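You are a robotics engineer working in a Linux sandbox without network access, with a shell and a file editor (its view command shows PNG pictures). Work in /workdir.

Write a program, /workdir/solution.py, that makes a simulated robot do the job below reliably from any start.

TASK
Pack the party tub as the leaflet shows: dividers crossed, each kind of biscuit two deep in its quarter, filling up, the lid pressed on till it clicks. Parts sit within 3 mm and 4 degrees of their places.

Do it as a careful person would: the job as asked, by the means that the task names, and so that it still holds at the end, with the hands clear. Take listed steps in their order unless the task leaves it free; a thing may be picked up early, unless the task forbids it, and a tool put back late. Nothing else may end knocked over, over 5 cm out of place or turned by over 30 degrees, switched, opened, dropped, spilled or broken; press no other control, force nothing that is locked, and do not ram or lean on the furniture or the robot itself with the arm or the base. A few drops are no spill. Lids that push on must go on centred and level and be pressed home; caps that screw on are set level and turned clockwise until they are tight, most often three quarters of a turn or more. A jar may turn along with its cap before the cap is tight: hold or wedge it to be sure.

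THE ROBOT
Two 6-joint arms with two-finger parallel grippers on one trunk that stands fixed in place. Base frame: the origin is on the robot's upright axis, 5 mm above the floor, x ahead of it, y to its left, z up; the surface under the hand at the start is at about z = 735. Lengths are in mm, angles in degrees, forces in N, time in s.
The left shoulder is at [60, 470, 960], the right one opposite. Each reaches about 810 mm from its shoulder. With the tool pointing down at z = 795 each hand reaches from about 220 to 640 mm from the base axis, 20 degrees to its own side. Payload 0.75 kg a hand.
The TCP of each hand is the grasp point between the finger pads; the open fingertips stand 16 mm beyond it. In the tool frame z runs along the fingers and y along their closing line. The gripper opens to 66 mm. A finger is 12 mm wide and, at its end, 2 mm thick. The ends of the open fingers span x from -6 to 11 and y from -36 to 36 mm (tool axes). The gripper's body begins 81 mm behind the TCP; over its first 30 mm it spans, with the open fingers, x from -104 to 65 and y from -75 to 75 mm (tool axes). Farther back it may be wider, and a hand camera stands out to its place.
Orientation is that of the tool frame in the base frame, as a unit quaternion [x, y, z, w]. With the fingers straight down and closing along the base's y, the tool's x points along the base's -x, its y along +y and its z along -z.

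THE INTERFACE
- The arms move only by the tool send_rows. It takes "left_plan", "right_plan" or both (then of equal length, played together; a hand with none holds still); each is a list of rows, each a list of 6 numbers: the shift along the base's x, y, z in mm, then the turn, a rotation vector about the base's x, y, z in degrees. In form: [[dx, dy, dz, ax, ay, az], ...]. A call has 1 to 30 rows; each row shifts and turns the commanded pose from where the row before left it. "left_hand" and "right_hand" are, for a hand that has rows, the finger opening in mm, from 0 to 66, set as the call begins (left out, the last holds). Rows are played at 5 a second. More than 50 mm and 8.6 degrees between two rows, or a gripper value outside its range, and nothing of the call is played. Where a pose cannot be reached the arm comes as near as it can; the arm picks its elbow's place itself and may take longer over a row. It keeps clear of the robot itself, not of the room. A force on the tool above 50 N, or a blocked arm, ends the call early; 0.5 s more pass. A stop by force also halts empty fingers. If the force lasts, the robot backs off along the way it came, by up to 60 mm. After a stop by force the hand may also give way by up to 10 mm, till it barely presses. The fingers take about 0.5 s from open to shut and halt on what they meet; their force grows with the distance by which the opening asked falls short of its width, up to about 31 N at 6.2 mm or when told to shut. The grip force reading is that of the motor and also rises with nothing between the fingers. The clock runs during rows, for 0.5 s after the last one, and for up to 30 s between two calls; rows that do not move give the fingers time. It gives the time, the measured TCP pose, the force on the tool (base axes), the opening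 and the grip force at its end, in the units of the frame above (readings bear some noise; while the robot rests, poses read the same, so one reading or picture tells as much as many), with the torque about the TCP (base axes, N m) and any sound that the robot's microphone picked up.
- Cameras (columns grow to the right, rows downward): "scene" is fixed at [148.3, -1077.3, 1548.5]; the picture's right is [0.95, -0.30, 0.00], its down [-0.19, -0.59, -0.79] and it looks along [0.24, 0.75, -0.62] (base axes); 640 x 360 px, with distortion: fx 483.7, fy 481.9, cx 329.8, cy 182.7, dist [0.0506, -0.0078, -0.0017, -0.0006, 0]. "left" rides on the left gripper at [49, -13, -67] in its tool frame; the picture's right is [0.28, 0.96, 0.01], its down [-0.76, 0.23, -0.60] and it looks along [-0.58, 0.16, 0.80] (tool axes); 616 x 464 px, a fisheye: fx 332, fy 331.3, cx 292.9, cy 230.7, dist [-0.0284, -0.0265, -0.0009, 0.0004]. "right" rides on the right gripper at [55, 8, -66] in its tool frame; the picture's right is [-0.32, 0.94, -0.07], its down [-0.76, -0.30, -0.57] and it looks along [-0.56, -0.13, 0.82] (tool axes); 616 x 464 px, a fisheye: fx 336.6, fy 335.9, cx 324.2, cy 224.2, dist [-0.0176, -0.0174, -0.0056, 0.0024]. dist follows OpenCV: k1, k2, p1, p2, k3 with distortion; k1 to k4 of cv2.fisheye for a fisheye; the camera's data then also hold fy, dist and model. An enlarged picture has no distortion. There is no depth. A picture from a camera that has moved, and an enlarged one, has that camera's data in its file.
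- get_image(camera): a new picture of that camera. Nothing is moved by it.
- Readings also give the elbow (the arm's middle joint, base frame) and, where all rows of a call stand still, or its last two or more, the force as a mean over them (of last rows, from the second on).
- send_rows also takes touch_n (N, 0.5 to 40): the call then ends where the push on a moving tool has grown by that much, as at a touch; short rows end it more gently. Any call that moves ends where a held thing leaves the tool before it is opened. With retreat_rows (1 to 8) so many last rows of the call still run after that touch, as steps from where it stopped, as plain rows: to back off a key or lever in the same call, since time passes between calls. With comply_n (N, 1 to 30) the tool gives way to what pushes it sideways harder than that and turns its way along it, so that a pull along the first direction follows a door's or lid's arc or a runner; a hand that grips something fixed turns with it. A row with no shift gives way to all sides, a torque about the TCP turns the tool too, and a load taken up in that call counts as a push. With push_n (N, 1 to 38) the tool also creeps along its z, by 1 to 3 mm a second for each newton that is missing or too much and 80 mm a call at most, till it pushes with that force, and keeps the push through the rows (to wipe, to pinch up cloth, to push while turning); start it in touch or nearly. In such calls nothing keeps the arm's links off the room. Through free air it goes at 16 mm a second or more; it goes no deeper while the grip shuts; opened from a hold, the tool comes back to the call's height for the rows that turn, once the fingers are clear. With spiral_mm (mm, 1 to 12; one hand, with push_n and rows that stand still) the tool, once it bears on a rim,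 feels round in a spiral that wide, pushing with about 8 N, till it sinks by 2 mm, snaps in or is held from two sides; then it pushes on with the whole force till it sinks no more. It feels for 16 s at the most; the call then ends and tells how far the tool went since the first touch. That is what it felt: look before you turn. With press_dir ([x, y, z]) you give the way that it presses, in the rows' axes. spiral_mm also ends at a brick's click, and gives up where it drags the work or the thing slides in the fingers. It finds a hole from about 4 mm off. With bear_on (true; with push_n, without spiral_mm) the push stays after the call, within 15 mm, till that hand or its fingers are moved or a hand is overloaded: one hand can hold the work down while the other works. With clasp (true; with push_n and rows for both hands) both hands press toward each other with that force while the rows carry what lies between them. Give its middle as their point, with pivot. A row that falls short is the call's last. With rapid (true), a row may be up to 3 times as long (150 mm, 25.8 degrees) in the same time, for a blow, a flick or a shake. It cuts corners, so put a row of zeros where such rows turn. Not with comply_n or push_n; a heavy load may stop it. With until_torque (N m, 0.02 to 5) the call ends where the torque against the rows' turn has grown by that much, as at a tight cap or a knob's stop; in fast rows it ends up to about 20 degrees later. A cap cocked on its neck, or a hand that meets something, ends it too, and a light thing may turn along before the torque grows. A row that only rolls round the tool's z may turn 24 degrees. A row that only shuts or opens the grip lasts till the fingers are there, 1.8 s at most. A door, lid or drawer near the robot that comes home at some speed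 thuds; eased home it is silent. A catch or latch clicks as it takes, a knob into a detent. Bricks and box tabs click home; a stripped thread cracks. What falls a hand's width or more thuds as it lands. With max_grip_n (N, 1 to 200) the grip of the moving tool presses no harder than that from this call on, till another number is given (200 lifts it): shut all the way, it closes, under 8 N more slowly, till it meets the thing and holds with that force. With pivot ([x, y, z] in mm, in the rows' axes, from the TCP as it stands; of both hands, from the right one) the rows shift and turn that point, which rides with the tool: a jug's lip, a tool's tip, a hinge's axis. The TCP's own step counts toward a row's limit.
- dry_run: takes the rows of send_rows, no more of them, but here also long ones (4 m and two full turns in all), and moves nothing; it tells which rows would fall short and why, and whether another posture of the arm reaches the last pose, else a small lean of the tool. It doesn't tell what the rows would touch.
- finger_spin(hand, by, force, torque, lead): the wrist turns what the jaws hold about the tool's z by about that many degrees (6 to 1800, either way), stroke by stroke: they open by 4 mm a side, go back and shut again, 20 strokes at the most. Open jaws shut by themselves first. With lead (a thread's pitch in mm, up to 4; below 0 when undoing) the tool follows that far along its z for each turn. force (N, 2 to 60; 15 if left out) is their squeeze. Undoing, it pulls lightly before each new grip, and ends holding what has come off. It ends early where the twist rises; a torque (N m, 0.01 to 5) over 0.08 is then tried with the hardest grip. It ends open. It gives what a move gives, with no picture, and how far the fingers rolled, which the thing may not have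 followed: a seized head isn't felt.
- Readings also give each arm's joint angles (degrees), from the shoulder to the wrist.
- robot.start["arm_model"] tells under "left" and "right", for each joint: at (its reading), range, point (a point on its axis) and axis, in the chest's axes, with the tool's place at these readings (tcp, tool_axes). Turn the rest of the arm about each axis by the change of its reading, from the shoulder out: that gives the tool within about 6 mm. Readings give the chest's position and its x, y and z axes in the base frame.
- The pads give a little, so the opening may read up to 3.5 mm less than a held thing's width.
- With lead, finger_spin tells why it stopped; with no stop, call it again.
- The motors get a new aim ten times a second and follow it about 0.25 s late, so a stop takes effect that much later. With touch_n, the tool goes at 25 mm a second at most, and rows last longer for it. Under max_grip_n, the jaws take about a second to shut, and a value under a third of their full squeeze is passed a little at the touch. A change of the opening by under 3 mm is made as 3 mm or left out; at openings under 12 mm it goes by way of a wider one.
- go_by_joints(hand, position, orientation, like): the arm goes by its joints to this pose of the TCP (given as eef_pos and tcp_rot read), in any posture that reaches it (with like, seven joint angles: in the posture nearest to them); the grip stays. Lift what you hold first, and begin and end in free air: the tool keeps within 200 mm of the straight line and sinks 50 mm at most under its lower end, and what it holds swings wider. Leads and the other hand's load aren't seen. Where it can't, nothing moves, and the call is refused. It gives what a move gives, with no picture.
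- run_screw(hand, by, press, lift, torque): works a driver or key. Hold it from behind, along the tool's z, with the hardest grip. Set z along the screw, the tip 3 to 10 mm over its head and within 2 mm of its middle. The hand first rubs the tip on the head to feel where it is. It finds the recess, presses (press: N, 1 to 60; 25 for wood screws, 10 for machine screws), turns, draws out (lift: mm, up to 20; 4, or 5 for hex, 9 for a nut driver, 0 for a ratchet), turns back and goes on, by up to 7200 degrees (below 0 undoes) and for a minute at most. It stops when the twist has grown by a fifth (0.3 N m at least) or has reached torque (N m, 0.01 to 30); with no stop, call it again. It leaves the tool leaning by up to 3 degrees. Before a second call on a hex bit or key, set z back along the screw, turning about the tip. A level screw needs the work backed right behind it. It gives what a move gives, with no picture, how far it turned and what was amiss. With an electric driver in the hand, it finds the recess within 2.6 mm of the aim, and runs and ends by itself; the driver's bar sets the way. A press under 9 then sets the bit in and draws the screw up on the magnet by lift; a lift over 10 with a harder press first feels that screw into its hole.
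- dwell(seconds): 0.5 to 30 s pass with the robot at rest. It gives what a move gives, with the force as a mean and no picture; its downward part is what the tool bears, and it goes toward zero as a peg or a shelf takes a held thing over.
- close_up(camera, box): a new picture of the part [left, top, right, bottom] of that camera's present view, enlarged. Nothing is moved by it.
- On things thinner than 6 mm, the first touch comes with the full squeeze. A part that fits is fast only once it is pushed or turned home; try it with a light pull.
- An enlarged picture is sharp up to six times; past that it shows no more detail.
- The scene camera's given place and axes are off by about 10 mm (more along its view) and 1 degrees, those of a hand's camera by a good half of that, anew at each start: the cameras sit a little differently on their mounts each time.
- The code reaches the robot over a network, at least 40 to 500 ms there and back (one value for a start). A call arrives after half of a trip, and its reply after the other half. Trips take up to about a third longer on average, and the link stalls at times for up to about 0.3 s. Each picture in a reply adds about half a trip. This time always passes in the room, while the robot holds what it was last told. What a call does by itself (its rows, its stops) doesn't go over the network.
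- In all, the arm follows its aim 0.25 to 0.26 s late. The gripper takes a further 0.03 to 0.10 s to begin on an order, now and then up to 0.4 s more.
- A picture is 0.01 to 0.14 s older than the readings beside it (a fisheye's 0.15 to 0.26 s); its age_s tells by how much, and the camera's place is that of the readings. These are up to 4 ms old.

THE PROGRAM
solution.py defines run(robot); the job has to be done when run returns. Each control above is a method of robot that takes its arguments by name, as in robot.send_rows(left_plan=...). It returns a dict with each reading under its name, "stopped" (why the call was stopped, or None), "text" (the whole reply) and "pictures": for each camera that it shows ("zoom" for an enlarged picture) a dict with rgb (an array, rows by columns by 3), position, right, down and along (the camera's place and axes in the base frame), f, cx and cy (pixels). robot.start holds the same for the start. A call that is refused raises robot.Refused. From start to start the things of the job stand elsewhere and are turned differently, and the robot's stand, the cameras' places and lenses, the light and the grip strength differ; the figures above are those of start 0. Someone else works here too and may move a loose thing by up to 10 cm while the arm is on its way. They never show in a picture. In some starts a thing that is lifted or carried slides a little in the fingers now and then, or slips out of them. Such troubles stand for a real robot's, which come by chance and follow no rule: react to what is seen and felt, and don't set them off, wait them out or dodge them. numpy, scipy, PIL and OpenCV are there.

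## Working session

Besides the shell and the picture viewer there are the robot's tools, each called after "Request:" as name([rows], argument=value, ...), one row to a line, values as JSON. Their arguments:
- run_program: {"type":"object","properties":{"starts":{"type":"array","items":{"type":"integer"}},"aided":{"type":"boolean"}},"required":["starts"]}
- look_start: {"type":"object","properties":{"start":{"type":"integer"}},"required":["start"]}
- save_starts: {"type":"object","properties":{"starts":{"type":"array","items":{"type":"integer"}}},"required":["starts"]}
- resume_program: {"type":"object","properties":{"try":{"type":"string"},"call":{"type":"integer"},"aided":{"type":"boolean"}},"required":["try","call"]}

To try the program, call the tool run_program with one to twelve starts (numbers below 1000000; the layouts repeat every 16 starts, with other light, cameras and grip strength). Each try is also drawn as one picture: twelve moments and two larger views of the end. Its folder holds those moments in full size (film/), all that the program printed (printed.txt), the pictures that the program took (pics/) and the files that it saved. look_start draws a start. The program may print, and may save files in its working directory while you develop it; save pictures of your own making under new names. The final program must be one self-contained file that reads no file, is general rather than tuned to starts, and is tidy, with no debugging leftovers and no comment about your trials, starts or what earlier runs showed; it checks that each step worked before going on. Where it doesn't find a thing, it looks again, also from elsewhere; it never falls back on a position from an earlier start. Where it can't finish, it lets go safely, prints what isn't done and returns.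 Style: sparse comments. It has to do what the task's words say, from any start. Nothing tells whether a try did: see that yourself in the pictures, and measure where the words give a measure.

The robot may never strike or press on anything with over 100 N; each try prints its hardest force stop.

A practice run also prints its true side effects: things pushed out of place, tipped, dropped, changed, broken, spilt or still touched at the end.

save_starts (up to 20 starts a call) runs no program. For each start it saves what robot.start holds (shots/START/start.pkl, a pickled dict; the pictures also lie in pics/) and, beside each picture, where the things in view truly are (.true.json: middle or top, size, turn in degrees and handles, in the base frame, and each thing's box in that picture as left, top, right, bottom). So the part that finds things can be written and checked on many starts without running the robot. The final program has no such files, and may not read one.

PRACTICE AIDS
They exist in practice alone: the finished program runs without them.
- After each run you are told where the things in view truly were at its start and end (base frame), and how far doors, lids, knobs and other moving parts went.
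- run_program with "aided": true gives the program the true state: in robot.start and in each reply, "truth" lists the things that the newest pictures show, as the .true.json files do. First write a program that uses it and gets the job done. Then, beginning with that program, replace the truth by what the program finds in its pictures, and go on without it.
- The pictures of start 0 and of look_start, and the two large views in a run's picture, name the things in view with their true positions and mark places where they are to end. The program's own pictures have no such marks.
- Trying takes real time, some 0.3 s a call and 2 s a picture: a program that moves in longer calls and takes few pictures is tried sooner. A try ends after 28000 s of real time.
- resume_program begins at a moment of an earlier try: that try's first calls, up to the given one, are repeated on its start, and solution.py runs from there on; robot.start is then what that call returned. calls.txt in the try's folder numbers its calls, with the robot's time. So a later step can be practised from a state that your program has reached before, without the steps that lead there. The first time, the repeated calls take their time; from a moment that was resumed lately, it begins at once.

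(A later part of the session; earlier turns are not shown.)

```bash
cd /workdir && sed -n 1,520p src/h_job.py
```

```text
# ---------------------------------------------------------------- the job

CLEAR_HEIGHT = 92.0
PAD_GIVE = 1.1
LAYER_TOLERANCES = 1.8, 2.2
GROUND = np.stack(np.mgrid[180:620:2.0, -480:320:2.0, 0:1], -1)[:, :, 0]


def cheapest(options, surcharge, what):
    """The best plan of these (cost, *plan); the slow surcharge is worked out only where it may matter."""
    least, best = np.inf, None
    for cost, *plan in sorted(options, key=lambda option: option[0]):
        if cost >= least:
            break
        cost += surcharge(*plan)
        if cost < least:
            least, best = cost, plan
    if best is None:
        raise Failed(f"{what} is out of reach")
    return best


def depth_in(points, spot):
    """How far a spot lies inside the outline round these points, seen from above."""
    return cv2.pointPolygonTest(cv2.convexHull(np.float32(points)[:, :2].copy()), (spot[0], spot[1]), True)


class Job:
    def __init__(self, robot):
        self.world = World(robot.start)
        self.arms = {side: Arm(robot, self.world, side) for side in SHOULDERS}
        self.left, self.right = self.arms["left"], self.arms["right"]
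        self.eyes = Eyes(robot, self.world, self.arms)
        self.order = None
        self.spots = []
        self.fitted = []
        self.stacks = [[] for _ in QUARTERS]
        self.unchecked = set()
        self.last_seen = None
        self.last_used = self.right
        self.flip = 0
        self.way_up = []
        self.fumbles = 0
        self.packing_steps = iter(range(140))

    # ------------------------------------------------------------ getting about

    def place(self, name, offset=(0, 0, 0)):
        return apply(self.world.pose(name), np.array(offset) * self.world.scale)

    def on_table(self, x, y, height=0.0):
        return np.array([x, y, self.world.pose("table")[2, 3] + height])

    def other(self, arm):
        return self.left if arm is self.right else self.right

    def holder(self):
        return next((arm for arm in self.arms.values() if arm.held), None)

    def nearest_arm(self, point):
        return min(self.arms.values(), key=lambda arm: norm(point - SHOULDERS[arm.side]))

    def raised(self, T):
        lowest = min(apply(T, FINGERTIP)[2], apply(T, HAND_CORNERS)[:, 2].min())
        return shifted(T, UP * max(self.on_table(0, 0, CLEAR_HEIGHT)[2] - lowest, 0))

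    def rise(self, arm):
        T = self.raised(arm.pose)
        if T[2, 3] > arm.pose[2, 3] + 8:
            arm.go(shifted(arm.pose, 4 * UP), shifted(arm.pose, 8 * UP), T, step=12)

    def park(self, arm):
        T = frame(pointing(0), SHOULDERS[arm.side] + [260, 0, 20])
        if norm(difference(T, arm.pose)[:3]) > 40:
            self.rise(arm)
            arm.go(shifted(arm.pose, UP * max(T[2, 3] - 60 - arm.pose[2, 3], 0) / 2), T)

    def travel(self, arm, T, **options):
        """Goes to a pose over the top of everything, with the other arm out of the way."""
        self.last_used = arm
        if np.sign(SHOULDERS[arm.side][1]) * (T[1, 3] - self.other(arm).pose[1, 3]) < 380:
            self.park(self.other(arm))
        if norm(T[:2, 3] - arm.pose[:2, 3]) < 15 and norm(difference(T, arm.pose)[3:]) < 8:
            arm.go(T, step=12, **options)
        else:
            self.rise(arm)
            arm.go(self.raised(T), T, **options)

    def viewpoint(self, arm, R, target, distance, aside=0.0):
        """The tool's pose that has a target in the part of the camera's view that the fingers leave free."""
        eye = self.world.pose(arm.side + " camera", arm.side)[:3, 3]
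        ray = unit(np.array([-0.08 if arm.held else -0.27, aside - eye[1] / 170, 1.0]))
        return frame(R, target - R @ (eye + distance * ray)), R @ ray

    def aim(self, arm, target, distance, heading=None, pitch=0):
        """Looks down at a point."""
        wanted, fuss = (arm.bearing(target), 0.04) if heading is None else (heading, 0.5)
        options = [(lean + fuss * abs(turn), self.viewpoint(arm, pointing(wanted + turn, lean), target, distance)[0])
                   for lean, turn in itertools.product(range(pitch, 50, 5), range(-120, 121, 30))]
        self.travel(arm, *cheapest(options, arm.barrier, "a viewpoint"), opening=None if arm.held else 66)

    def peek(self, arm, target, direction):
        """Looks at a point along about this direction."""
        options = []
        for turn, lean, aside in itertools.product(range(-120, 121, 20), range(-30, 31, 10), (-0.35, 0, 0.35)):
            T, ray = self.viewpoint(arm, pointing(arm.bearing(target) + turn, lean), target, 185, aside)
            options.append((angle_between(ray, direction) + abs(turn) / 20 + abs(lean) / 5 + 10 * abs(aside), T))
        self.travel(arm, *cheapest(options, arm.barrier, "a viewpoint"), opening=66)

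    def locate(self, arm, name):
        """Finds the tub or the lid again, from ever farther off."""
        for distance, x, y in ((230, 0, 0), (320, 0, 0), (320, 0, -110), (320, 0, 110), (320, 100, 0), (320, -70, 0)):
            self.aim(arm, self.place(name) + [x, y, 20], distance)
            if self.eyes.find(self.eyes.look(arm.side), name):
                return
        raise Failed(f"the {name} is no longer to be seen")

    # ------------------------------------------------------------ looking the table over

    def tour(self):
        """Pictures of the whole table, the likeliest parts first."""
        for x in (380, 500, 270):
            for arm, ys in ((self.right, (-90, -250, -410, -570)), (self.left, (300, 150, 0))):
                for y in ys:
                    self.aim(arm, self.on_table(x, y), 330, 0, -10)
                    yield self.eyes.look(arm.side), y == 0

    def survey(self):
        eyes, tubs = self.eyes, []
        for side, arm in self.arms.items():
            if not eyes.calibrate(side, eyes.lenses[side]):
                self.aim(arm, self.on_table(380, SHOULDERS[side][1] / 4), 300, 0)
                if not eyes.calibrate(side, eyes.take(side)):
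                    raise Failed(f"the {side} camera does not show the fingers")
        for view, round_done in self.tour():
            below = self.world.pose(view.camera)[:3, 3]
            if "lid" not in eyes.things:
                any(score > 0.6 and eyes.adopt(view, "lid", LID, T, 0.75, 40)
                    for score, T in eyes.candidates(view, LID, below, 350, 2))
            elif norm((self.place("lid") - below)[:2]) < 300:
                eyes.find(view, "lid")
            eyes.notice_biscuits(view, (0.5, 0.4))
            tubs += eyes.candidates(view, TUB, below, 350, 6)
            if round_done and "lid" in eyes.things and eyes.loose and self.pick_out_tub(tubs):
                return
        raise Failed("the tub, its lid and the biscuits were not all found")

    def pick_out_tub(self, candidates):
        tried = []
        for _, T in sorted(candidates, key=lambda candidate: -candidate[0]):
            centre = T[:3, 3]
            if (len(tried) == 4 or norm(centre - self.place("lid")) < 130
                    or any(norm(centre - other) < 60 for other in tried)
                    or any(norm(centre - self.place(name)) < 85 for name in self.eyes.loose)):
                continue
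            tried.append(centre)
            arm = self.nearest_arm(centre)
            self.aim(arm, centre + 20 * UP, 230)
            view = self.eyes.look(arm.side)
            for _, near in self.eyes.candidates(view, TUB, centre, 110, 3):
                if self.eyes.adopt(view, "tub", TUB, frame(rot_z(wrap(yaw_of(near), 90)), near[:3, 3]), 0.7, 32):
                    return True
        return False

    def find_clear_spots(self):
        """Notes where a biscuit could be set down. Only near and behind the things is there sure to be table."""
        eyes, maps = self.eyes, []
        self.last_seen = np.mean([self.place(name) for name in eyes.loose], 0)
        for target in (self.last_seen, self.on_table(310, -10), self.place("tub", (30, 30, 0))):
            arm = self.nearest_arm(target)
            self.aim(arm, target, 330, 0, -10)
            view = eyes.look(arm.side)
            eyes.notice_biscuits(view, (0.5, 0.4))
            maps.append(np.nan_to_num(eyes.clutter(view, GROUND + self.on_table(0, 0, 5)), nan=1.0))
        tray = [self.place(name) for name in eyes.loose]
        bare = np.all([norm((GROUND - spot)[..., :2]) > 29 for spot in tray], 0)
        disc = norm(np.mgrid[-15:16, -15:16].T) < 15
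        clutter = np.min([ndimage.convolve(seen * bare, disc / disc.sum())[::4, ::4] for seen in maps], 0)
        table = np.concatenate([spot + ring(25, 0, 8) for spot in tray]
                               + [self.place(name, around([[75, 75, 0]], 4)) for name in ("tub", "lid")])
        table = np.r_[table, table + [80, 0, 0]]
        self.spots = [(500 * mess + 10 * (-45 < depth_in(tray, spot) < -8) + max(-depth_in(table, spot), 0) / 2,
                       spot + TRAY_FLOOR * UP * (depth_in(tray, spot) > -30))
                      for spot, mess in zip(GROUND[::4, ::4].reshape(-1, 3), clutter.ravel())
                      if mess < 0.15 and depth_in(table, spot) > -25 and not eyes.within("lid", spot, 30)]

    def read_leaflet(self):
        for across, pitch, distance in ((-40, 40, 400), (100, 40, 400), (-160, 35, 360), (220, 35, 360)):
            target = self.place("tub", (370, across, 110))
            arm = self.nearest_arm(self.place("tub", (0, across, 0)))
            self.aim(arm, target, distance, yaw_of(self.world.pose("tub")), pitch)
            self.order = self.eyes.read_leaflet(arm.side)
            if self.order:
                return
        raise Failed("the leaflet could not be read")

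    # ------------------------------------------------------------ taking and letting go

    def note_hold(self, arm, name, widths, play, middle=(0, 0, 0), face=None):
        """Checks a grip. The fingers have centred the thing and turned the face with this normal square to themselves."""
        if arm.opening > widths[1] or not arm.feels(widths[0]):
            arm.grip(max(arm.opening, widths[1]) + 4)
            self.fumble(name, f"the fingers missed the {name}")
        arm.held, arm.span, grip, self.fumbles = name, arm.opening, arm.side + " grip", 0
        self.world.link(grip, arm.side, frame(p=FINGERTIP - 6 * UP), np.zeros(6))
        T, middle = self.world.pose(name, grip), np.array(middle) * self.world.scale
        R = T[:3, :3]
        if face is not None:
            R = rot(np.degrees(np.cross(R @ face, [0, np.sign(R[1] @ face), 0]))) @ R
        self.world.link(name, grip, frame(R, apply(T, middle) * [1, 0, 1] - R @ middle), play)

    def lift(self, arm, way):
        """Lifts a wide part, first drawing it this way out from under the robot's platform if need be."""
        points = self.place(arm.held, np.concatenate(self.eyes.things[arm.held].bodies))
        nearest = points[abs(points[:, 1]) < PLATFORM_HALF + 12, 0].min(initial=np.inf)
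        out = way / max(abs(way[0]), 0.5) * np.sign(way[0]) * max(PLATFORM_FRONT + 14 - nearest, 0)
        height = 80 if points[:, 0].min() > PLATFORM_FRONT + 55 else PLATFORM_TOP + 30 - points[:, 2].min()
        self.way_up = [shifted(arm.pose, shift) for shift in (3 * UP, out + 7 * UP, out + 25 * UP, out + height * UP)]
        arm.go(*self.way_up[:3], step=5)
        arm.go(self.way_up[3], step=12)

    def let_go(self, arm, opening):
        arm.held = None
        arm.grip(opening)
        self.rise(arm)

    def note_loss(self, name):
        """Forgets how a thing lies that has fallen or been disturbed."""
        if kind_of(name) in KINDS:
            self.last_seen = self.on_table(*self.place(name)[:2], 15)
            self.eyes.loose.discard(name)
            self.stacks = [[other for other in stack if other != name] for stack in self.stacks]
        else:
            self.eyes.stand(name, FALLEN_LID if name == "lid" else divider(SLOTS[name], "pale"), self.world.pose(name))

    def fumble(self, name, problem):
        self.fumbles += 1
        self.note_loss(name)
        raise Failed(problem)

    def put_down(self, arm):
        """Frees a hand: a biscuit goes to a clear spot, another part back to where it was taken from."""
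        name = arm.held
        if kind_of(name) in KINDS:
            self.set_down(arm)
        else:
            self.travel(arm, self.way_up[-1], within=2)
            arm.glide(*self.way_up[-2::-1], step=6)
            self.note_loss(name)
            self.let_go(arm, arm.opening + 16)

    def contents(self):
        return self.fitted + [stack[-1] for stack in self.stacks if stack]

    def watch(self, arm):
        """Measures the held thing and the tub under it in one picture. Tells whether the tub is still there."""
        view = self.eyes.look(arm.side)
        if not self.eyes.track_held(view, arm) and arm.held not in SLOTS:
            raise Failed(f"the {arm.held} has shifted in the fingers")
        self.world.fade("tub", 1.0, spread(0.8, 0, 0, 0.4))
        return self.eyes.track_tub(view, self.contents(), arm.held != "lid")

    def hover(self, arm, target, **options):
        """Holds a thing at a pose over the tub until a picture of both confirms it."""
        for _ in range(4):
            if angle_between(target()[:3, 2], arm.pose[:3, 2]) > 12 and not arm.reaches(target()):
                break
            self.travel(arm, target(), within=1.6, **options)
            if not self.watch(arm):
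                self.locate(self.other(arm) if arm.held == "lid" else arm, "tub")
            elif arm.miss(target(), **options) < 3.5:
                return
        raise Failed(f"the {arm.held} could not be lined up with the tub")

    def look_into_tub(self, arm, towards):
        """Measures the tub and its contents from above. Returns the parts that are about where they should be."""
        self.world.fade("tub", 1.0, spread(1.5, 0, 0, 0.7))
        for _ in range(2):
            self.aim(arm, self.place("tub", (*towards, 20)), 185, pitch=-10)
            view = self.eyes.look(arm.side)
            if arm.held:
                self.eyes.track_held(view, arm)
            if self.eyes.find(view, "tub") or self.eyes.track_tub(view, self.fitted):
                return [name for name in self.contents() if self.eyes.track(view, name)]
            self.locate(arm, "tub")
        raise Failed("the tub cannot be made out")

    def room(self, T, opening, skip=None):
        """The least gap between the hand at this pose and the table, the tub, its dividers or a biscuit."""
        world, k = self.world, self.world.scale
        points, corners = apply(T, finger_points(opening)), apply(T, HAND_CORNERS)
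        local = apply(inverse(world.pose("tub")), points) / k
        far, near, z = abs(local[:, :2]).max(1), abs(local[:, :2]).min(1), local[:, 2]
        wall = TUB_FOOT_HALF - 1.25 + (TUB_HALF - TUB_FOOT_HALF) * z / TUB_HEIGHT
        gaps = [z.min(), np.maximum(abs(far - wall) - 1.25, 3 * (z - TUB_HEIGHT)).min(),
                np.max([near - 1.5, far - DIVIDER_HALF, 3 * (z - TUB_FLOOR - DIVIDER_HEIGHT)], 0).min()]
        if min(gaps[1:]) < -0.6:
            return -np.inf
        gaps += [self.eyes.biscuit_gap(name, points) for name in self.eyes.loose.union(*self.stacks) if name != skip]
        for name, top in (("tub", TUB_HEIGHT), ("lid", BOARD_TOP + KNOB_TOP)):
            over = abs(apply(inverse(world.pose(name)), corners)[:, :2]).max(1) < TUB_HALF * k + 25
            gaps.append((corners[:, 2] - self.on_table(0, 0)[2] - np.where(over, top, 14) * k).min())
        return min(gaps)

    def squeeze(self, T, opening, skip):
        """The cost of a tight place for the hand."""
        return 10 * max(2.0 - self.room(T, opening, skip), 0)

    # ------------------------------------------------------------ dividers

    def find_divider(self, name):
        eyes, arm = self.eyes, self.right
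        guesses = [self.place(name)] if name in eyes.things else []
        away = unit((self.place("lid") - self.place("tub")) * [1, 1, 0])
        guesses += [self.place("lid") + 150 * rot_z(turn) @ away for turn in (0, 50, -50, 110, -110)]
        for guess in guesses:
            guess = np.maximum(guess, [230, -np.inf, 0])
            self.aim(arm, guess, 280, 0)
            lines = eyes.divider_lines(eyes.look(arm.side), guess, 150)
            for T in lines:
                centre = T[:3, 3]
                heading = wrap(yaw_of(T), 180)
                across = rot_z(heading)[:, 1]
                across = across * np.sign(across @ (centre - self.place("lid")))
                for side in (1, -1):
                    self.aim(arm, centre + 75 * side * across + 17 * UP, 210, heading)
                    view = eyes.look(arm.side, centre + ring(115, 17, 12))
                    if eyes.identify_divider(view, centre, name):
                        return
        raise Failed(f"the {name} was not found")

    def divider_seat(self, name, flip, height=0.0):
        turn = 90 * (SLOTS[name] > 0) + flip
        return self.world.pose("tub") @ frame(rot_z(turn), (TUB_FLOOR * self.world.scale + height) * UP)

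    def effort(self, arm, *poses):
        """A cost for how far the wrist has to twist for these poses, endless if one is out of reach."""
        return arm.barrier(*poses) + sum(abs(self.world.joints_for(arm.side, T)[5]) for T in poses) / 35

    def take_divider(self, name):
        world, arm = self.world, self.right
        self.find_divider(name)
        # beyond the slot, so that the camera keeps it in view
        tips = [22, 0, DIVIDER_HEIGHT * world.scale - 13]
        options = [(abs(pitch), tips_at(pointing(turn, pitch), rot_z(turn) @ tips), flip)
                   for turn, pitch, flip in itertools.product((0, 180), range(-20, 31, 5), (0, 180))]
        hold, self.flip = cheapest(
            options, lambda T, flip: self.effort(arm, world.pose(name) @ T, self.divider_seat(name, flip) @ T), f"the {name}")

        def grasp(height):
            return shifted(world.pose(name) @ hold, height * UP)

        self.travel(arm, grasp(30), within=2, opening=20)
        if not self.eyes.track(self.eyes.look(arm.side), name, 0.45, 8):
            raise Failed(f"the {name} has moved")
        arm.go(grasp(20), within=1.5)
        arm.go(grasp(0), within=1.2, step=5)
        self.eyes.track(self.eyes.look(arm.side), name, 0.45, 6)
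        if arm.miss(grasp(0)) > 1.2:
            arm.go(grasp(0), within=1.2)
        arm.grip(0, FULL_GRIP)
        self.note_hold(arm, name, (0.8, 6), [1.2, 0.12, 1.5, 0.25, 0.4, 0.3], face=[0, 1, 0])
        self.eyes.track_held(self.eyes.look(arm.side), arm)
        self.eyes.things[name] = divider(SLOTS[name], "any")
        self.lift(arm, world.pose(name)[:3, 0])
        return arm

    def fit_divider(self, name):
        world = self.world
        arm = self.holder() or self.take_divider(name)

        def seat(height, turn=0):
            return self.divider_seat(name, self.flip + turn, height * world.scale) @ inverse(world.pose(name, arm.side))

        self.hover(arm, lambda: seat(60), lever=76)
        # turned aside, its ends pass the rim with room to spare
        aside = min((-14, 14), key=lambda turn: arm.barrier(seat(40, turn)))
        arm.go(seat(52, aside), within=2, lever=76, step=6)
        arm.go(seat(40, aside), within=1.7, lever=50, upright=1, step=3)
        arm.go(seat(40), within=1.6, lever=76, upright=0.7, step=2)
        self.watch(arm)
        arm.go(seat(38), within=1.0, lever=76, upright=0.3, step=3)
        for height in (24, 10, 0.5):
            arm.go(seat(height), step=3)
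            if arm.pose[2, 3] - seat(height)[2, 3] > 4.5:
                raise Failed(f"the {name} stuck on its way down")
        world.link(name, "tub", inverse(world.pose("tub")) @ self.divider_seat(name, self.flip),
                   spread(0.7, 0.4, 0.7, 0.4))
        self.eyes.things[name] = divider(SLOTS[name], "warm")
        self.fitted.append(name)
        self.let_go(arm, 12)

    def cross_dividers(self):
        for name in SLOTS:
            if name not in self.fitted:
                self.fit_divider(name)
            if not any(name in self.look_into_tub(self.right, towards) for towards in ((-25, -25), (30, 30), (-30, 30))):
                raise Failed(f"the {name} is not to be seen in its place")

    # ------------------------------------------------------------ biscuits

    def biscuit_seat(self, quarter):
        """Where the next biscuit of a quarter goes."""
        return self.place("tub", [*QUARTERS[quarter], TUB_FLOOR + len(self.stacks[quarter]) * BISCUIT_HEIGHT])

    def stack(self, name, quarter):
        """Enters a biscuit as seated, subject to a check."""
        seat = apply(inverse(self.world.pose("tub")), self.biscuit_seat(quarter))
        self.world.link(name, "tub", frame(p=seat), spread(0, 0.5, 1, 1))
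        self.eyes.things[name] = biscuit(kind_of(name))
        self.eyes.loose.discard(name)
        self.stacks[quarter].append(name)
        self.unchecked.add(quarter)

    def quarter_plan(self, arm, quarter, normal=None):
        """(pitch, turn) to hold a biscuit level in its quarter, the fingers square to the dividers, or None."""
        seat, yaw = self.biscuit_seat(quarter), yaw_of(self.world.pose("tub"))
        plans = []
        for turn, pitch in itertools.product((-180, -90, 0, 90), range(-6, 25, 3)):
            R = pointing(yaw + turn, pitch)
            tilt = 0 if normal is None else angle_between(R[2], normal)
            if tilt < 12 and all(arm.reaches(tips_at(R, seat + height * UP)) for height in (8, 66)):
                plans.append((abs(pitch) + tilt ** 2 / 10 + abs(wrap(yaw + turn - arm.bearing(seat))) / 45, pitch, turn))
        return min(plans)[1:] if plans else None

    def packers(self, quarter):
        """The arms that can fill a quarter, the better one first, with the pitch that each needs."""
        plans = [(arm, self.quarter_plan(arm, quarter)) for arm in (self.right, self.left)]
        pitches = sorted(((arm, plan[0]) for arm, plan in plans if plan), key=lambda pair: pair[1])
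        if not pitches:
            raise Failed("the tub is out of reach")
        return pitches

    def least_pitch(self, arm, point):
        bearing = arm.bearing(point)
        turns = (0, 90, -90, 120, -120) if point[0] < 280 else (0,)
        return next((pitch for pitch in range(0, 37, 3) for turn in turns
                     if arm.reaches(tips_at(pointing(bearing + turn, pitch), point))), np.inf)

    def lies_plainly(self, name):
        """Whether a single picture from above is sure to show a biscuit."""
        return tilt_of(self.world.pose(name)) < 15 and not self.eyes.in_tub(self.place(name)) and self.fumbles < 3

    def biscuit_hold(self, arm, name, view, pitch):
        """How best to take a biscuit as it lies, by its rim or its faces, so that it is level at this pitch:
        the tool's turn, the tips' offset from the biscuit's middle, and the opening."""
        radius = BISCUIT_RADIUS * self.world.scale
        middle, normal = self.place(name, BISCUIT_MIDDLE), self.world.pose(name)[:3, 2]
        grips = [(0, 0, 11)] + [(back, 1.5, 5) for back in ((0, 4, -4) if view else (0, 4, -4, 8, -8, 11, -11))]
        level, options = pointing(0, pitch)[2], []
        headings = yaw_of(self.world.pose("tub")) + np.arange(0, 360, 15)
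        for heading, crowd in zip(headings, self.eyes.crowding(view, middle, headings) if view else 0 * headings):
            for lean, roll in itertools.product(range(-42, 43, 3), [0] if view else (0, 4, -4, 9, -9, 18, -18, 30, -30)):
                R = pointing(heading, lean, roll)
                _, across, along = normal @ R
                cost = (40 * crowd + abs(wrap(heading - arm.bearing(middle))) / 45 + (lean ** 2 + roll ** 2) / 60
                        + angle_between(normal @ R, level) * (3 if normal[2] < -0.5 else 1))
                if abs(across) < 0.2:
                    depth = 4 * (1 - along ** 2) * (abs(normal[2]) < 0.9)
                    options += [(cost + 40 * abs(across) + abs(back) + 2 * high + 11 - wider,
                                 R, back * R[:, 0] + (depth - high - 0.8) * R[:, 2], 2 * radius + wider)
                                for back, high, wider in grips]
                elif abs(across) > 0.94:
                    edge = (5 - radius) * unit(R[:, 2] - along * normal)
                    options.append((cost + 300 * (1 - abs(across)), R, edge + 5 * R[:, 2], 22))

        def surcharge(R, offset, opening):
            T = tips_at(R, middle + offset)
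            return arm.barrier(T, T @ frame(p=-24 * UP)) or self.squeeze(T, opening, name)

        return cheapest(options, surcharge, f"the {name}")

    def take_biscuit(self, arm, name, R, offset, opening):
        eyes, k = self.eyes, self.world.scale
        plain, by_rim = self.lies_plainly(name), opening > 30

        def grasp(distance):
            return tips_at(R, self.place(name, BISCUIT_MIDDLE) + offset - distance * R[:, 2])

        self.travel(arm, grasp(24 if plain else 45), within=2, opening=opening if by_rim else 50, max_grip_n=FULL_GRIP)
        view = eyes.look(arm.side)
        if eyes.in_tub(self.place(name)):
            eyes.track_tub(view, self.fitted)
        if not eyes.track(view, name) and plain:
            self.fumble(name, f"the {name} has moved")
        arm.go(grasp(11 if plain else 26), within=1.3, step=6, opening=opening)
        arm.go(grasp(0), within=1.4, upright=0.8, step=4)
        width = k * (2 * BISCUIT_RADIUS if by_rim else BISCUIT_HEIGHT)
        if by_rim:
            arm.pinch(width)
            self.note_hold(arm, name, (width - 8, width + 1.5), spread(1.5, 1, 2, 1), BISCUIT_MIDDLE)
        else:
            arm.grip(0, SOFT_GRIP)
            self.note_hold(arm, name, (5, 19), spread(2, 2, 2, 2), BISCUIT_MIDDLE, UP)
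        across = self.world.pose(name, arm.side)[1, :3]
        eyes.things[name] = biscuit(kind_of(name), squash=max(1 - (arm.span + PAD_GIVE) / width, 0) * np.outer(across, across))
        eyes.loose.remove(name)
        self.rise(arm)

    def set_down(self, giver):
        """Sets the held biscuit down, as nearly filling up as can be, where its packer gets a good hold of it."""
        world, eyes, name = self.world, self.eyes, giver.held
        taker = self.packers(self.order.index(kind_of(name)))[0][0]
        others = np.array([self.place(other) for other in eyes.loose] + [self.place("lid")])
        spots = []
        for cost, spot in self.spots:
            spot = self.on_table(*spot)
            gap = min(norm((others - spot)[:, :2]).min() - 2 * BISCUIT_RADIUS * world.scale,
                      abs(apply(inverse(world.pose("tub")), spot)[:2]).max() - (TUB_HALF + 30) * world.scale)
            if gap > 4:
                stretch = [max(norm((spot - SHOULDERS[arm.side])[:2]) - 560, 0) for arm in (giver, taker)]
                spots.append((cost + max(16 - gap, 0) + stretch[0] / 4 + stretch[1] / 2 + max(280 - spot[0], 0) / 3
                              + norm(spot - SHOULDERS[taker.side]) / 30, spot))
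        spots.sort(key=lambda pair: pair[0])

        def rest(spot, heading, lean, roll, height):
            R, held = pointing(heading, lean, roll), world.pose(name, giver.side)
            depth = BISCUIT_HEIGHT / 2 * abs(R[2] @ held[:3, 2]) + BISCUIT_RADIUS * norm(R[:2] @ held[:3, 2])
            return frame(R, spot + (depth * world.scale + height) * UP - R @ apply(held, BISCUIT_MIDDLE * world.scale))
```

```bash
cd /workdir && sed -n 520,875p src/h_job.py
```

```text
        def surcharge(*plan):
            return giver.barrier(rest(*plan, 0), rest(*plan, 40)) or self.squeeze(rest(*plan, 1), giver.opening + 10, name)

        leans = []
        for lean, roll in itertools.product(range(-48, 52, 3), (0, -20, 20, -36, 36)):
            tilt = angle_between(pointing(0, lean, roll)[2], world.pose(name, giver.side)[:3, 2])
            # up to about 100 degrees it stands on its rim, beyond that it falls on its face
            leans.append((min(tilt ** 2 / 12, 1.5 * tilt) + lean ** 2 / 100 + abs(roll) / 2 if tilt < 99 else 500 - tilt, lean, roll))
        plan = cheapest([(cost + more + abs(turn) / 45, spot, giver.bearing(spot) + turn, lean, roll)
                         for cost, spot in spots[:8] + spots[8::len(spots) // 24 + 1]
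                         for more, lean, roll in sorted(leans)[:16] for turn in range(-150, 181, 30)],
                        surcharge, "a clear spot on the table")
        self.travel(giver, rest(*plan, 25), within=2.5)
        eyes.track_held(eyes.look(giver.side), giver)
        giver.go(rest(*plan, 8), within=2, upright=1, step=8)
        giver.go(rest(*plan, 1.5), step=3)
        tilt, giver.held = tilt_of(world.pose(name)), None
        world.link(name, "table", frame(p=plan[0] - self.on_table(0, 0)), spread(4, 2, 1, 1))
        eyes.things[name] = biscuit(kind_of(name))
        eyes.loose.add(name)
        if tilt > 25 or self.fumbles:
            self.note_loss(name)
        giver.grip(giver.opening + 10)
        giver.go(giver.pose @ frame(p=-24 * UP), step=8)
        self.rise(giver)

    def fetch_biscuit(self, quarter):
        """Takes a biscuit for a quarter, if possible with an arm that can also seat it."""
        eyes, kind, packers = self.eyes, self.order[quarter], self.packers(quarter)
        packer, least = packers[0]
        name = min(eyes.of_kind(kind), key=lambda name: (tilt_of(self.world.pose(name)) < 15,
                                                         norm(self.place(name) - SHOULDERS[packer.side])))
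        needs = {arm: self.least_pitch(arm, self.place(name)) for arm in self.arms.values()}
        direct = [(arm, pitch) for arm, pitch in packers if max(needs[arm] - 6, pitch) <= least + 3]
        helpers = [(arm, 3) for arm in needs if arm is packer or needs[packer] > 24]
        arm, pitch = min(direct or helpers, key=lambda pair: needs[pair[0]] + pair[1])
        view = None
        if self.lies_plainly(name):
            self.aim(arm, self.place(name, BISCUIT_MIDDLE), 180)
            view = eyes.look(arm.side)
            if name not in eyes.notice_biscuits(view) and not (name in eyes.loose and eyes.track(view, name)):
                self.fumble(name, f"the {name} has moved")
        self.take_biscuit(arm, name, *self.biscuit_hold(arm, name, view, pitch))

    def deliver_biscuit(self, arm):
        """Seats the held biscuit in its quarter, or sets it down if this hold or this arm won't do."""
        world, name = self.world, arm.held
        quarter = self.order.index(kind_of(name))
        layer = len(self.stacks[quarter])
        plan = self.quarter_plan(arm, quarter, world.pose(name, arm.side)[:3, 2])
        if not plan or plan[0] > self.packers(quarter)[0][1] + 9 or layer > min(map(len, self.stacks)):
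            return self.set_down(arm)
        opening = 2 * BISCUIT_RADIUS * world.scale + 3.3 + 2 * layer

        def seat(height, roll=0):
            R = pointing(yaw_of(world.pose("tub")) + plan[1], plan[0], roll)
            middle = BISCUIT_MIDDLE * world.scale
            return frame(R, self.biscuit_seat(quarter) + height * UP + middle - R @ apply(world.pose(name, arm.side), middle))

        def surcharge(height, roll):
            return arm.barrier(seat(height, roll)) + 20 * (self.room(seat(height, roll), opening) < 0.5)

        self.hover(arm, lambda: seat(58 - 12 * layer))
        # touching down would drag what lies below; the fingers get deeper if they lean away from the wall
        least = 3.5 + 0.25 * tilt_of(seat(0) @ world.pose(name, arm.side))
        low, roll = cheapest([(height + abs(roll) / 3, height, roll) for roll in range(-5, 6)
                              for height in np.arange(least + abs(roll) / 6, 11, 0.5)], surcharge, "the tub's floor")
        arm.go(seat(low + 13, roll), seat(low + 7, roll), within=1.5, step=10)
        self.watch(arm)
        arm.go(seat(low, roll), within=0.9, lever=20, upright=0.35, step=3)
        self.stack(name, quarter)
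        self.let_go(arm, opening)

    def check_quarter(self, quarter):
        """Measures the top biscuit of a quarter, and strikes it off the stack if it is out of place."""
        stack, arms = self.stacks[quarter], [arm for arm, _ in self.packers(quarter)]
        if stack:
            name, arm = stack[-1], self.last_used if self.last_used in arms else arms[0]
            self.world.fade(name, 1.0, spread(3.5, 0, 0, 0))
            if name not in self.look_into_tub(arm, QUARTERS[quarter] * 0.7):
                return self.note_loss(name)
            if norm((self.place(name) - self.biscuit_seat(quarter))[:2]) > LAYER_TOLERANCES[len(stack) - 1]:
                return self.eyes.loose.add(stack.pop())
        self.unchecked.remove(quarter)

    # ------------------------------------------------------------ stray biscuits

    def known(self, kind):
        held = [arm.held for arm in self.arms.values() if arm.held and kind_of(arm.held) == kind]
        return self.eyes.of_kind(kind) + self.stacks[self.order.index(kind)] + held

    def missing(self):
        return [kind for kind in KINDS if len(self.known(kind)) < 2]

    def find_stray(self, kind):
        """Finds a lost biscuit, however it lies: near where it was lost, or else anywhere on the table."""
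        eyes, where, tried = self.eyes, self.last_seen, []
        seats = sorted((self.place("tub", [*quarter, 15]) for quarter in QUARTERS), key=lambda seat: norm(seat - where))
        hideouts = [where] * (not eyes.in_tub(where)) + seats * eyes.in_tub(where, 60)
        arm = self.nearest_arm(where)
        self.aim(arm, where, 260, pitch=-15)
        for view, _ in itertools.chain([(eyes.look(arm.side), None)], self.tour()):
            eyes.track(view, "tub")
            if self.fumbles < 2:
                eyes.notice_biscuits(view)
            centre, radius = (self.world.pose(view.camera)[:3, 3], 200) if tried else (where, 130)
            for point in [*eyes.blobs(view, kind, self.known(kind), centre, radius), *hideouts]:
                if kind in self.missing() and all(norm(point - other) > 25 for other in tried):
                    tried.append(point)
                    self.inspect(kind, point)
            if kind not in self.missing():
                return
        raise Failed(f"a {kind} biscuit was not found")

    def inspect(self, kind, point):
        """Looks at a point from three sides, and enters the biscuits of this kind that lie there."""
        world, eyes, arm, shots = self.world, self.eyes, self.nearest_arm(point), []
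        if self.least_pitch(arm, point + [30, 0, 0]) > 36:
            return
        slants = ring(0.5, -1, 3)
        if eyes.in_tub(point, 10):
            # through the clear walls, as the dividers would be in the way
            slants = np.array([[0, 0, -1], [-0.55, 0, -1], [0, -0.55, -1]]) * np.sign(apply(inverse(world.pose("tub")), point))
            world.fade("tub", 1.0, spread(2, 0, 0, 1))
        for slant in slants:
            self.peek(arm, point, world.pose("tub")[:3, :3] @ unit(slant))
            view = eyes.look(arm.side)
            if eyes.in_tub(point, 60):
                eyes.track_tub(view, self.fitted)
            shots.append((view, world.pose("tub", view.camera)))
        poses = [world.pose("tub") @ T for T in eyes.fit_strays(shots, kind, point)]
        core = ring(16, BISCUIT_HEIGHT / 2, 12) * world.scale
        for name in self.known(kind):
            if any(eyes.biscuit_gap(name, apply(T, core)) < (25 if len(poses) > 1 else -2) for T in poses):
                self.note_loss(name)
        for T in poses[:2 - len(self.known(kind))]:
            name, parent = eyes.new_name(kind), "tub" if eyes.in_tub(T[:3, 3]) else "table"
            world.link(name, parent, inverse(world.pose(parent)) @ T, spread(1.0 if parent == "tub" else 6, 1.0, 2, 2))
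            eyes.things[name] = biscuit(kind, "any" if parent == "tub" else "colour")
            eyes.loose.add(name)

    def drag(self, name, shift):
        """Slides a biscuit along under the shut fingertips, which bear on it lightly."""
        eyes, normal, fingers = self.eyes, self.world.pose(name)[:3, 2], finger_points(0)
        uphill = BISCUIT_RADIUS * self.world.scale * unit(UP - normal[2] * normal) * (abs(normal[2]) < 0.6)
        origin, top = self.place(name), self.place(name, BISCUIT_MIDDLE) + uphill

        def touch(heading, lean, ahead):
            poses = (tips_at(pointing(heading, lean), top + ahead * unit(shift) + z * UP) for z in np.arange(18, -12, -0.25))
            return next((T for T in poses if eyes.biscuit_gap(name, apply(T, fingers)) < 0), None)

        def surcharge(arm, heading, lean, ahead):
            rough = tips_at(pointing(heading, lean), top)
            T = None if arm.barrier(shifted(rough, 45 * UP), shifted(rough, shift)) else touch(heading, lean, ahead)
            return np.inf if T is None else self.squeeze(T, 0, name) + self.squeeze(shifted(T, shift), 0, name)

        arm, *plan = cheapest([(abs(lean) + abs(turn) / 30 + ahead + 5 * (arm is not self.last_used),
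                                arm, arm.bearing(top) + turn, lean, ahead) for arm in self.arms.values()
                               for lean in range(-20, 26, 5) for turn in range(-90, 91, 30) for ahead in (0, 4, 8)],
                              surcharge, f"the top of the {name}")
        T = touch(*plan)
        self.travel(arm, shifted(T, 45 * UP), opening=0)
        eyes.track_tub(eyes.look(arm.side), self.contents() + [name])
        T = shifted(T, self.place(name) - origin)
        arm.go(shifted(T, 7 * UP), within=1.2, upright=1, step=8)
        arm.go(shifted(T, -2.5 * UP), step=1.5, in_touch=True)
        T = shifted(T, np.r_[(arm.tips - apply(T, FINGERTIP))[:2], -2.5])
        # the soft joints make the tips fall short
        goal = arm.tips + shift
        for _ in range(5):
            short = (goal - arm.tips) * [1, 1, 0]
            if norm(short) < 0.6:
                break
            T = shifted(T, short)
            arm.go(T, step=2, in_touch=True)
        self.rise(arm)

    def sort_out(self, name):
        """Takes one step with a biscuit that lies wrongly in the tub: slides it home, takes it out or frees it."""
        world, middle = self.world, self.place(name, BISCUIT_MIDDLE)
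        quarter = min(range(4), key=lambda quarter: norm((self.biscuit_seat(quarter) - middle)[:2]))
        shift = (self.biscuit_seat(quarter) - middle) * [1, 1, 0]
        self.unchecked.add(quarter)
        if (self.order[quarter] == kind_of(name) and not self.stacks[quarter] and tilt_of(world.pose(name)) < 8
                and self.place(name)[2] < self.biscuit_seat(quarter)[2] + 5):
            if norm(shift) > LAYER_TOLERANCES[0]:
                self.drag(name, shift)
            return self.stack(name, quarter)
        for arm, pitch in self.packers(quarter):
            try:
                hold = self.biscuit_hold(arm, name, None, pitch)
            except Failed:
                continue
            return self.take_biscuit(arm, name, *hold)
        self.drag(name, shift if abs(world.pose(name)[2, 2]) > 0.98 else 9 * unit(shift))
        self.note_loss(name)

    def strays(self):
        """The biscuits that lie wrongly in the tub, from the top down."""
        return sorted((name for name in self.eyes.loose if self.eyes.in_tub(self.place(name, BISCUIT_MIDDLE))),
                      key=lambda name: -self.place(name, BISCUIT_MIDDLE)[2])

    def pack_biscuits(self):
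        for _ in self.packing_steps:
            arm, quarter = self.holder(), min(range(4), key=lambda quarter: len(self.stacks[quarter]))
            if arm and self.strays():
                self.set_down(arm)
            elif self.missing() and not arm:
                self.find_stray(self.missing()[0])
            elif self.strays():
                self.sort_out(self.strays()[0])
            elif self.unchecked:
                self.check_quarter(min(self.unchecked))
            elif arm:
                self.deliver_biscuit(arm)
            elif len(self.stacks[quarter]) < 2:
                self.fetch_biscuit(quarter)
            else:
                return
        raise Failed("the biscuits do not stay in their places")

    # ------------------------------------------------------------ the lid

    def lid_seat(self, turn, height=0.0):
        return self.world.pose("tub") @ frame(rot_z(turn), (LID_SEAT * self.world.scale + height) * UP)

    def take_lid(self):
        world, arm = self.world, self.right
        self.locate(arm, "lid")
        options = []
        for heading, pitch, turn in itertools.product(range(0, 360, 15), range(0, 31, 5), range(0, 360, 90)):
            hold = tips_at(pointing(heading, pitch), (16 * world.scale + pitch / 10) * UP)
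            options.append((pitch + abs(wrap(heading, 90)) / 10, hold, turn))
        hold, self.flip = cheapest(
            options, lambda T, turn: self.effort(arm, world.pose("lid") @ T, self.lid_seat(turn) @ T), "the lid")

        def grasp(height):
            return world.pose("lid") @ shifted(hold, height * UP)

        self.travel(arm, grasp(40), within=2, opening=46)
        if not self.eyes.track(self.eyes.look(arm.side), "lid"):
            raise Failed("the lid has moved")
        arm.go(grasp(22), within=2)
        arm.go(grasp(0), within=1.3, step=6)
        arm.grip(0, FULL_GRIP)
        self.note_hold(arm, "lid", (17, 33), [1, 0.5, 1.3, 0.5, 0.6, 1])
        for stack in self.stacks:
            self.eyes.things[stack[-1]] = biscuit(kind_of(stack[-1]), "any")
        self.lift(arm, np.array([1.0, 0, 0]))
        return arm

    def set_lid(self):
        world = self.world
        arm = self.holder() or self.take_lid()

        def seat(height):
            return self.lid_seat(self.flip, height) @ inverse(world.pose("lid", arm.side))

        self.hover(arm, lambda: seat(60), lever=80)
        self.hover(arm, lambda: seat(20), lever=80)
        arm.clicked = False
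        arm.go(seat(11), within=1.1, lever=80, upright=0.3, step=3)
        arm.go(seat(2.5), step=2)
        world.link("lid", "tub", inverse(world.pose("tub")) @ self.lid_seat(self.flip, 2), spread(3, 3, 2, 2))
        self.eyes.things["lid"] = FALLEN_LID
        self.let_go(arm, arm.opening + 18)

    def lid_is_square(self):
        """Measures the lid against the parts seen through it. Tells whether it lies centred and level."""
        arm, eyes = self.right, self.eyes
        self.aim(arm, self.place("lid", 20 * UP), 165, pitch=-10)
        self.world.fade("tub", 1.0, spread(3, 0, 0, 1))
        self.world.fade("lid", 1.0, spread(2, 2, 1, 1))
        view = eyes.look(arm.side)
        seen = eyes.track(view, "lid", start=self.world.pose("lid"))
        view.hidden += eyes.patch(view, "lid")
        seen = seen and eyes.track_tub(view, self.contents(), False)
        error = difference(self.world.pose("lid"), self.lid_seat(self.flip))
        return seen and norm(error[:2]) < 2.5 and abs(error[3:]).max() < 1.7

    def press_lid(self):
        arm = self.right
        knob = self.place("lid", (0, 0, KNOB_TOP))
        R = pointing(arm.bearing(knob), self.least_pitch(arm, knob))
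        self.travel(arm, tips_at(R, knob + 25 * UP), opening=0)
        arm.go(tips_at(R, knob + 10 * UP), within=1.5)
        arm.go(tips_at(R, knob), step=2)
        for force in (8, 14, 20, 25, 30, 34, 38, 41):
            arm.press(force)
            if arm.clicked:
                break
        arm.press(0)
        arm.go(shifted(arm.pose, 10 * UP), shifted(arm.pose, 80 * UP), step=10)

    def close_tub(self):
        if not (self.right.clicked and self.world.links["lid"][0] == "tub"):
            self.set_lid()
        for _ in range(2):
            if not self.lid_is_square() and not self.right.clicked:
                raise Failed("the lid lies askew on the tub")
            self.press_lid()
            if self.right.clicked:
                return
        raise Failed("the lid did not click")

    # ------------------------------------------------------------ the whole

    def recover(self):
        """Gets the hands clear after a step has failed, and notes what can no longer be trusted."""
        arm = self.holder()
        if arm and not arm.feels(arm.span / 2):
            self.note_loss(arm.held)
            arm.held = None
            if self.eyes.in_tub(arm.tips, 60):
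                self.unchecked = set(range(4))
        elif arm:
            self.fumbles += 1
            if self.fumbles > 1:
                self.put_down(arm)
        elif "tub" in self.eyes.things and self.strays() and not self.missing():
            self.note_loss(self.strays()[0])
        for arm in self.arms.values():
            self.rise(arm)

    def withdraw(self):
        if self.holder():
            self.put_down(self.holder())
        for arm in self.arms.values():
            self.park(arm)


def run(robot):
    job = Job(robot)

    def attempt(label, step, tries):
        for count in range(tries):
            try:
                if count:
                    job.recover()
                step()
                return True
            except (Failed, robot.Refused) as problem:
                print(f"{label}: {problem}")
        return False

    steps = [("look the table over", job.survey, 2), ("find clear spots", job.find_clear_spots, 2),
             ("read the leaflet", job.read_leaflet, 2), ("cross the dividers", job.cross_dividers, 8),
             ("pack the biscuits", job.pack_biscuits, 12), ("press the lid on", job.close_tub, 8)]
    while steps and attempt(*steps[0]):
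        del steps[0]
    attempt("clear the hands", job.withdraw, 3)
    if steps:
        print("Not done:", "; ".join(label for label, _, _ in steps))
```

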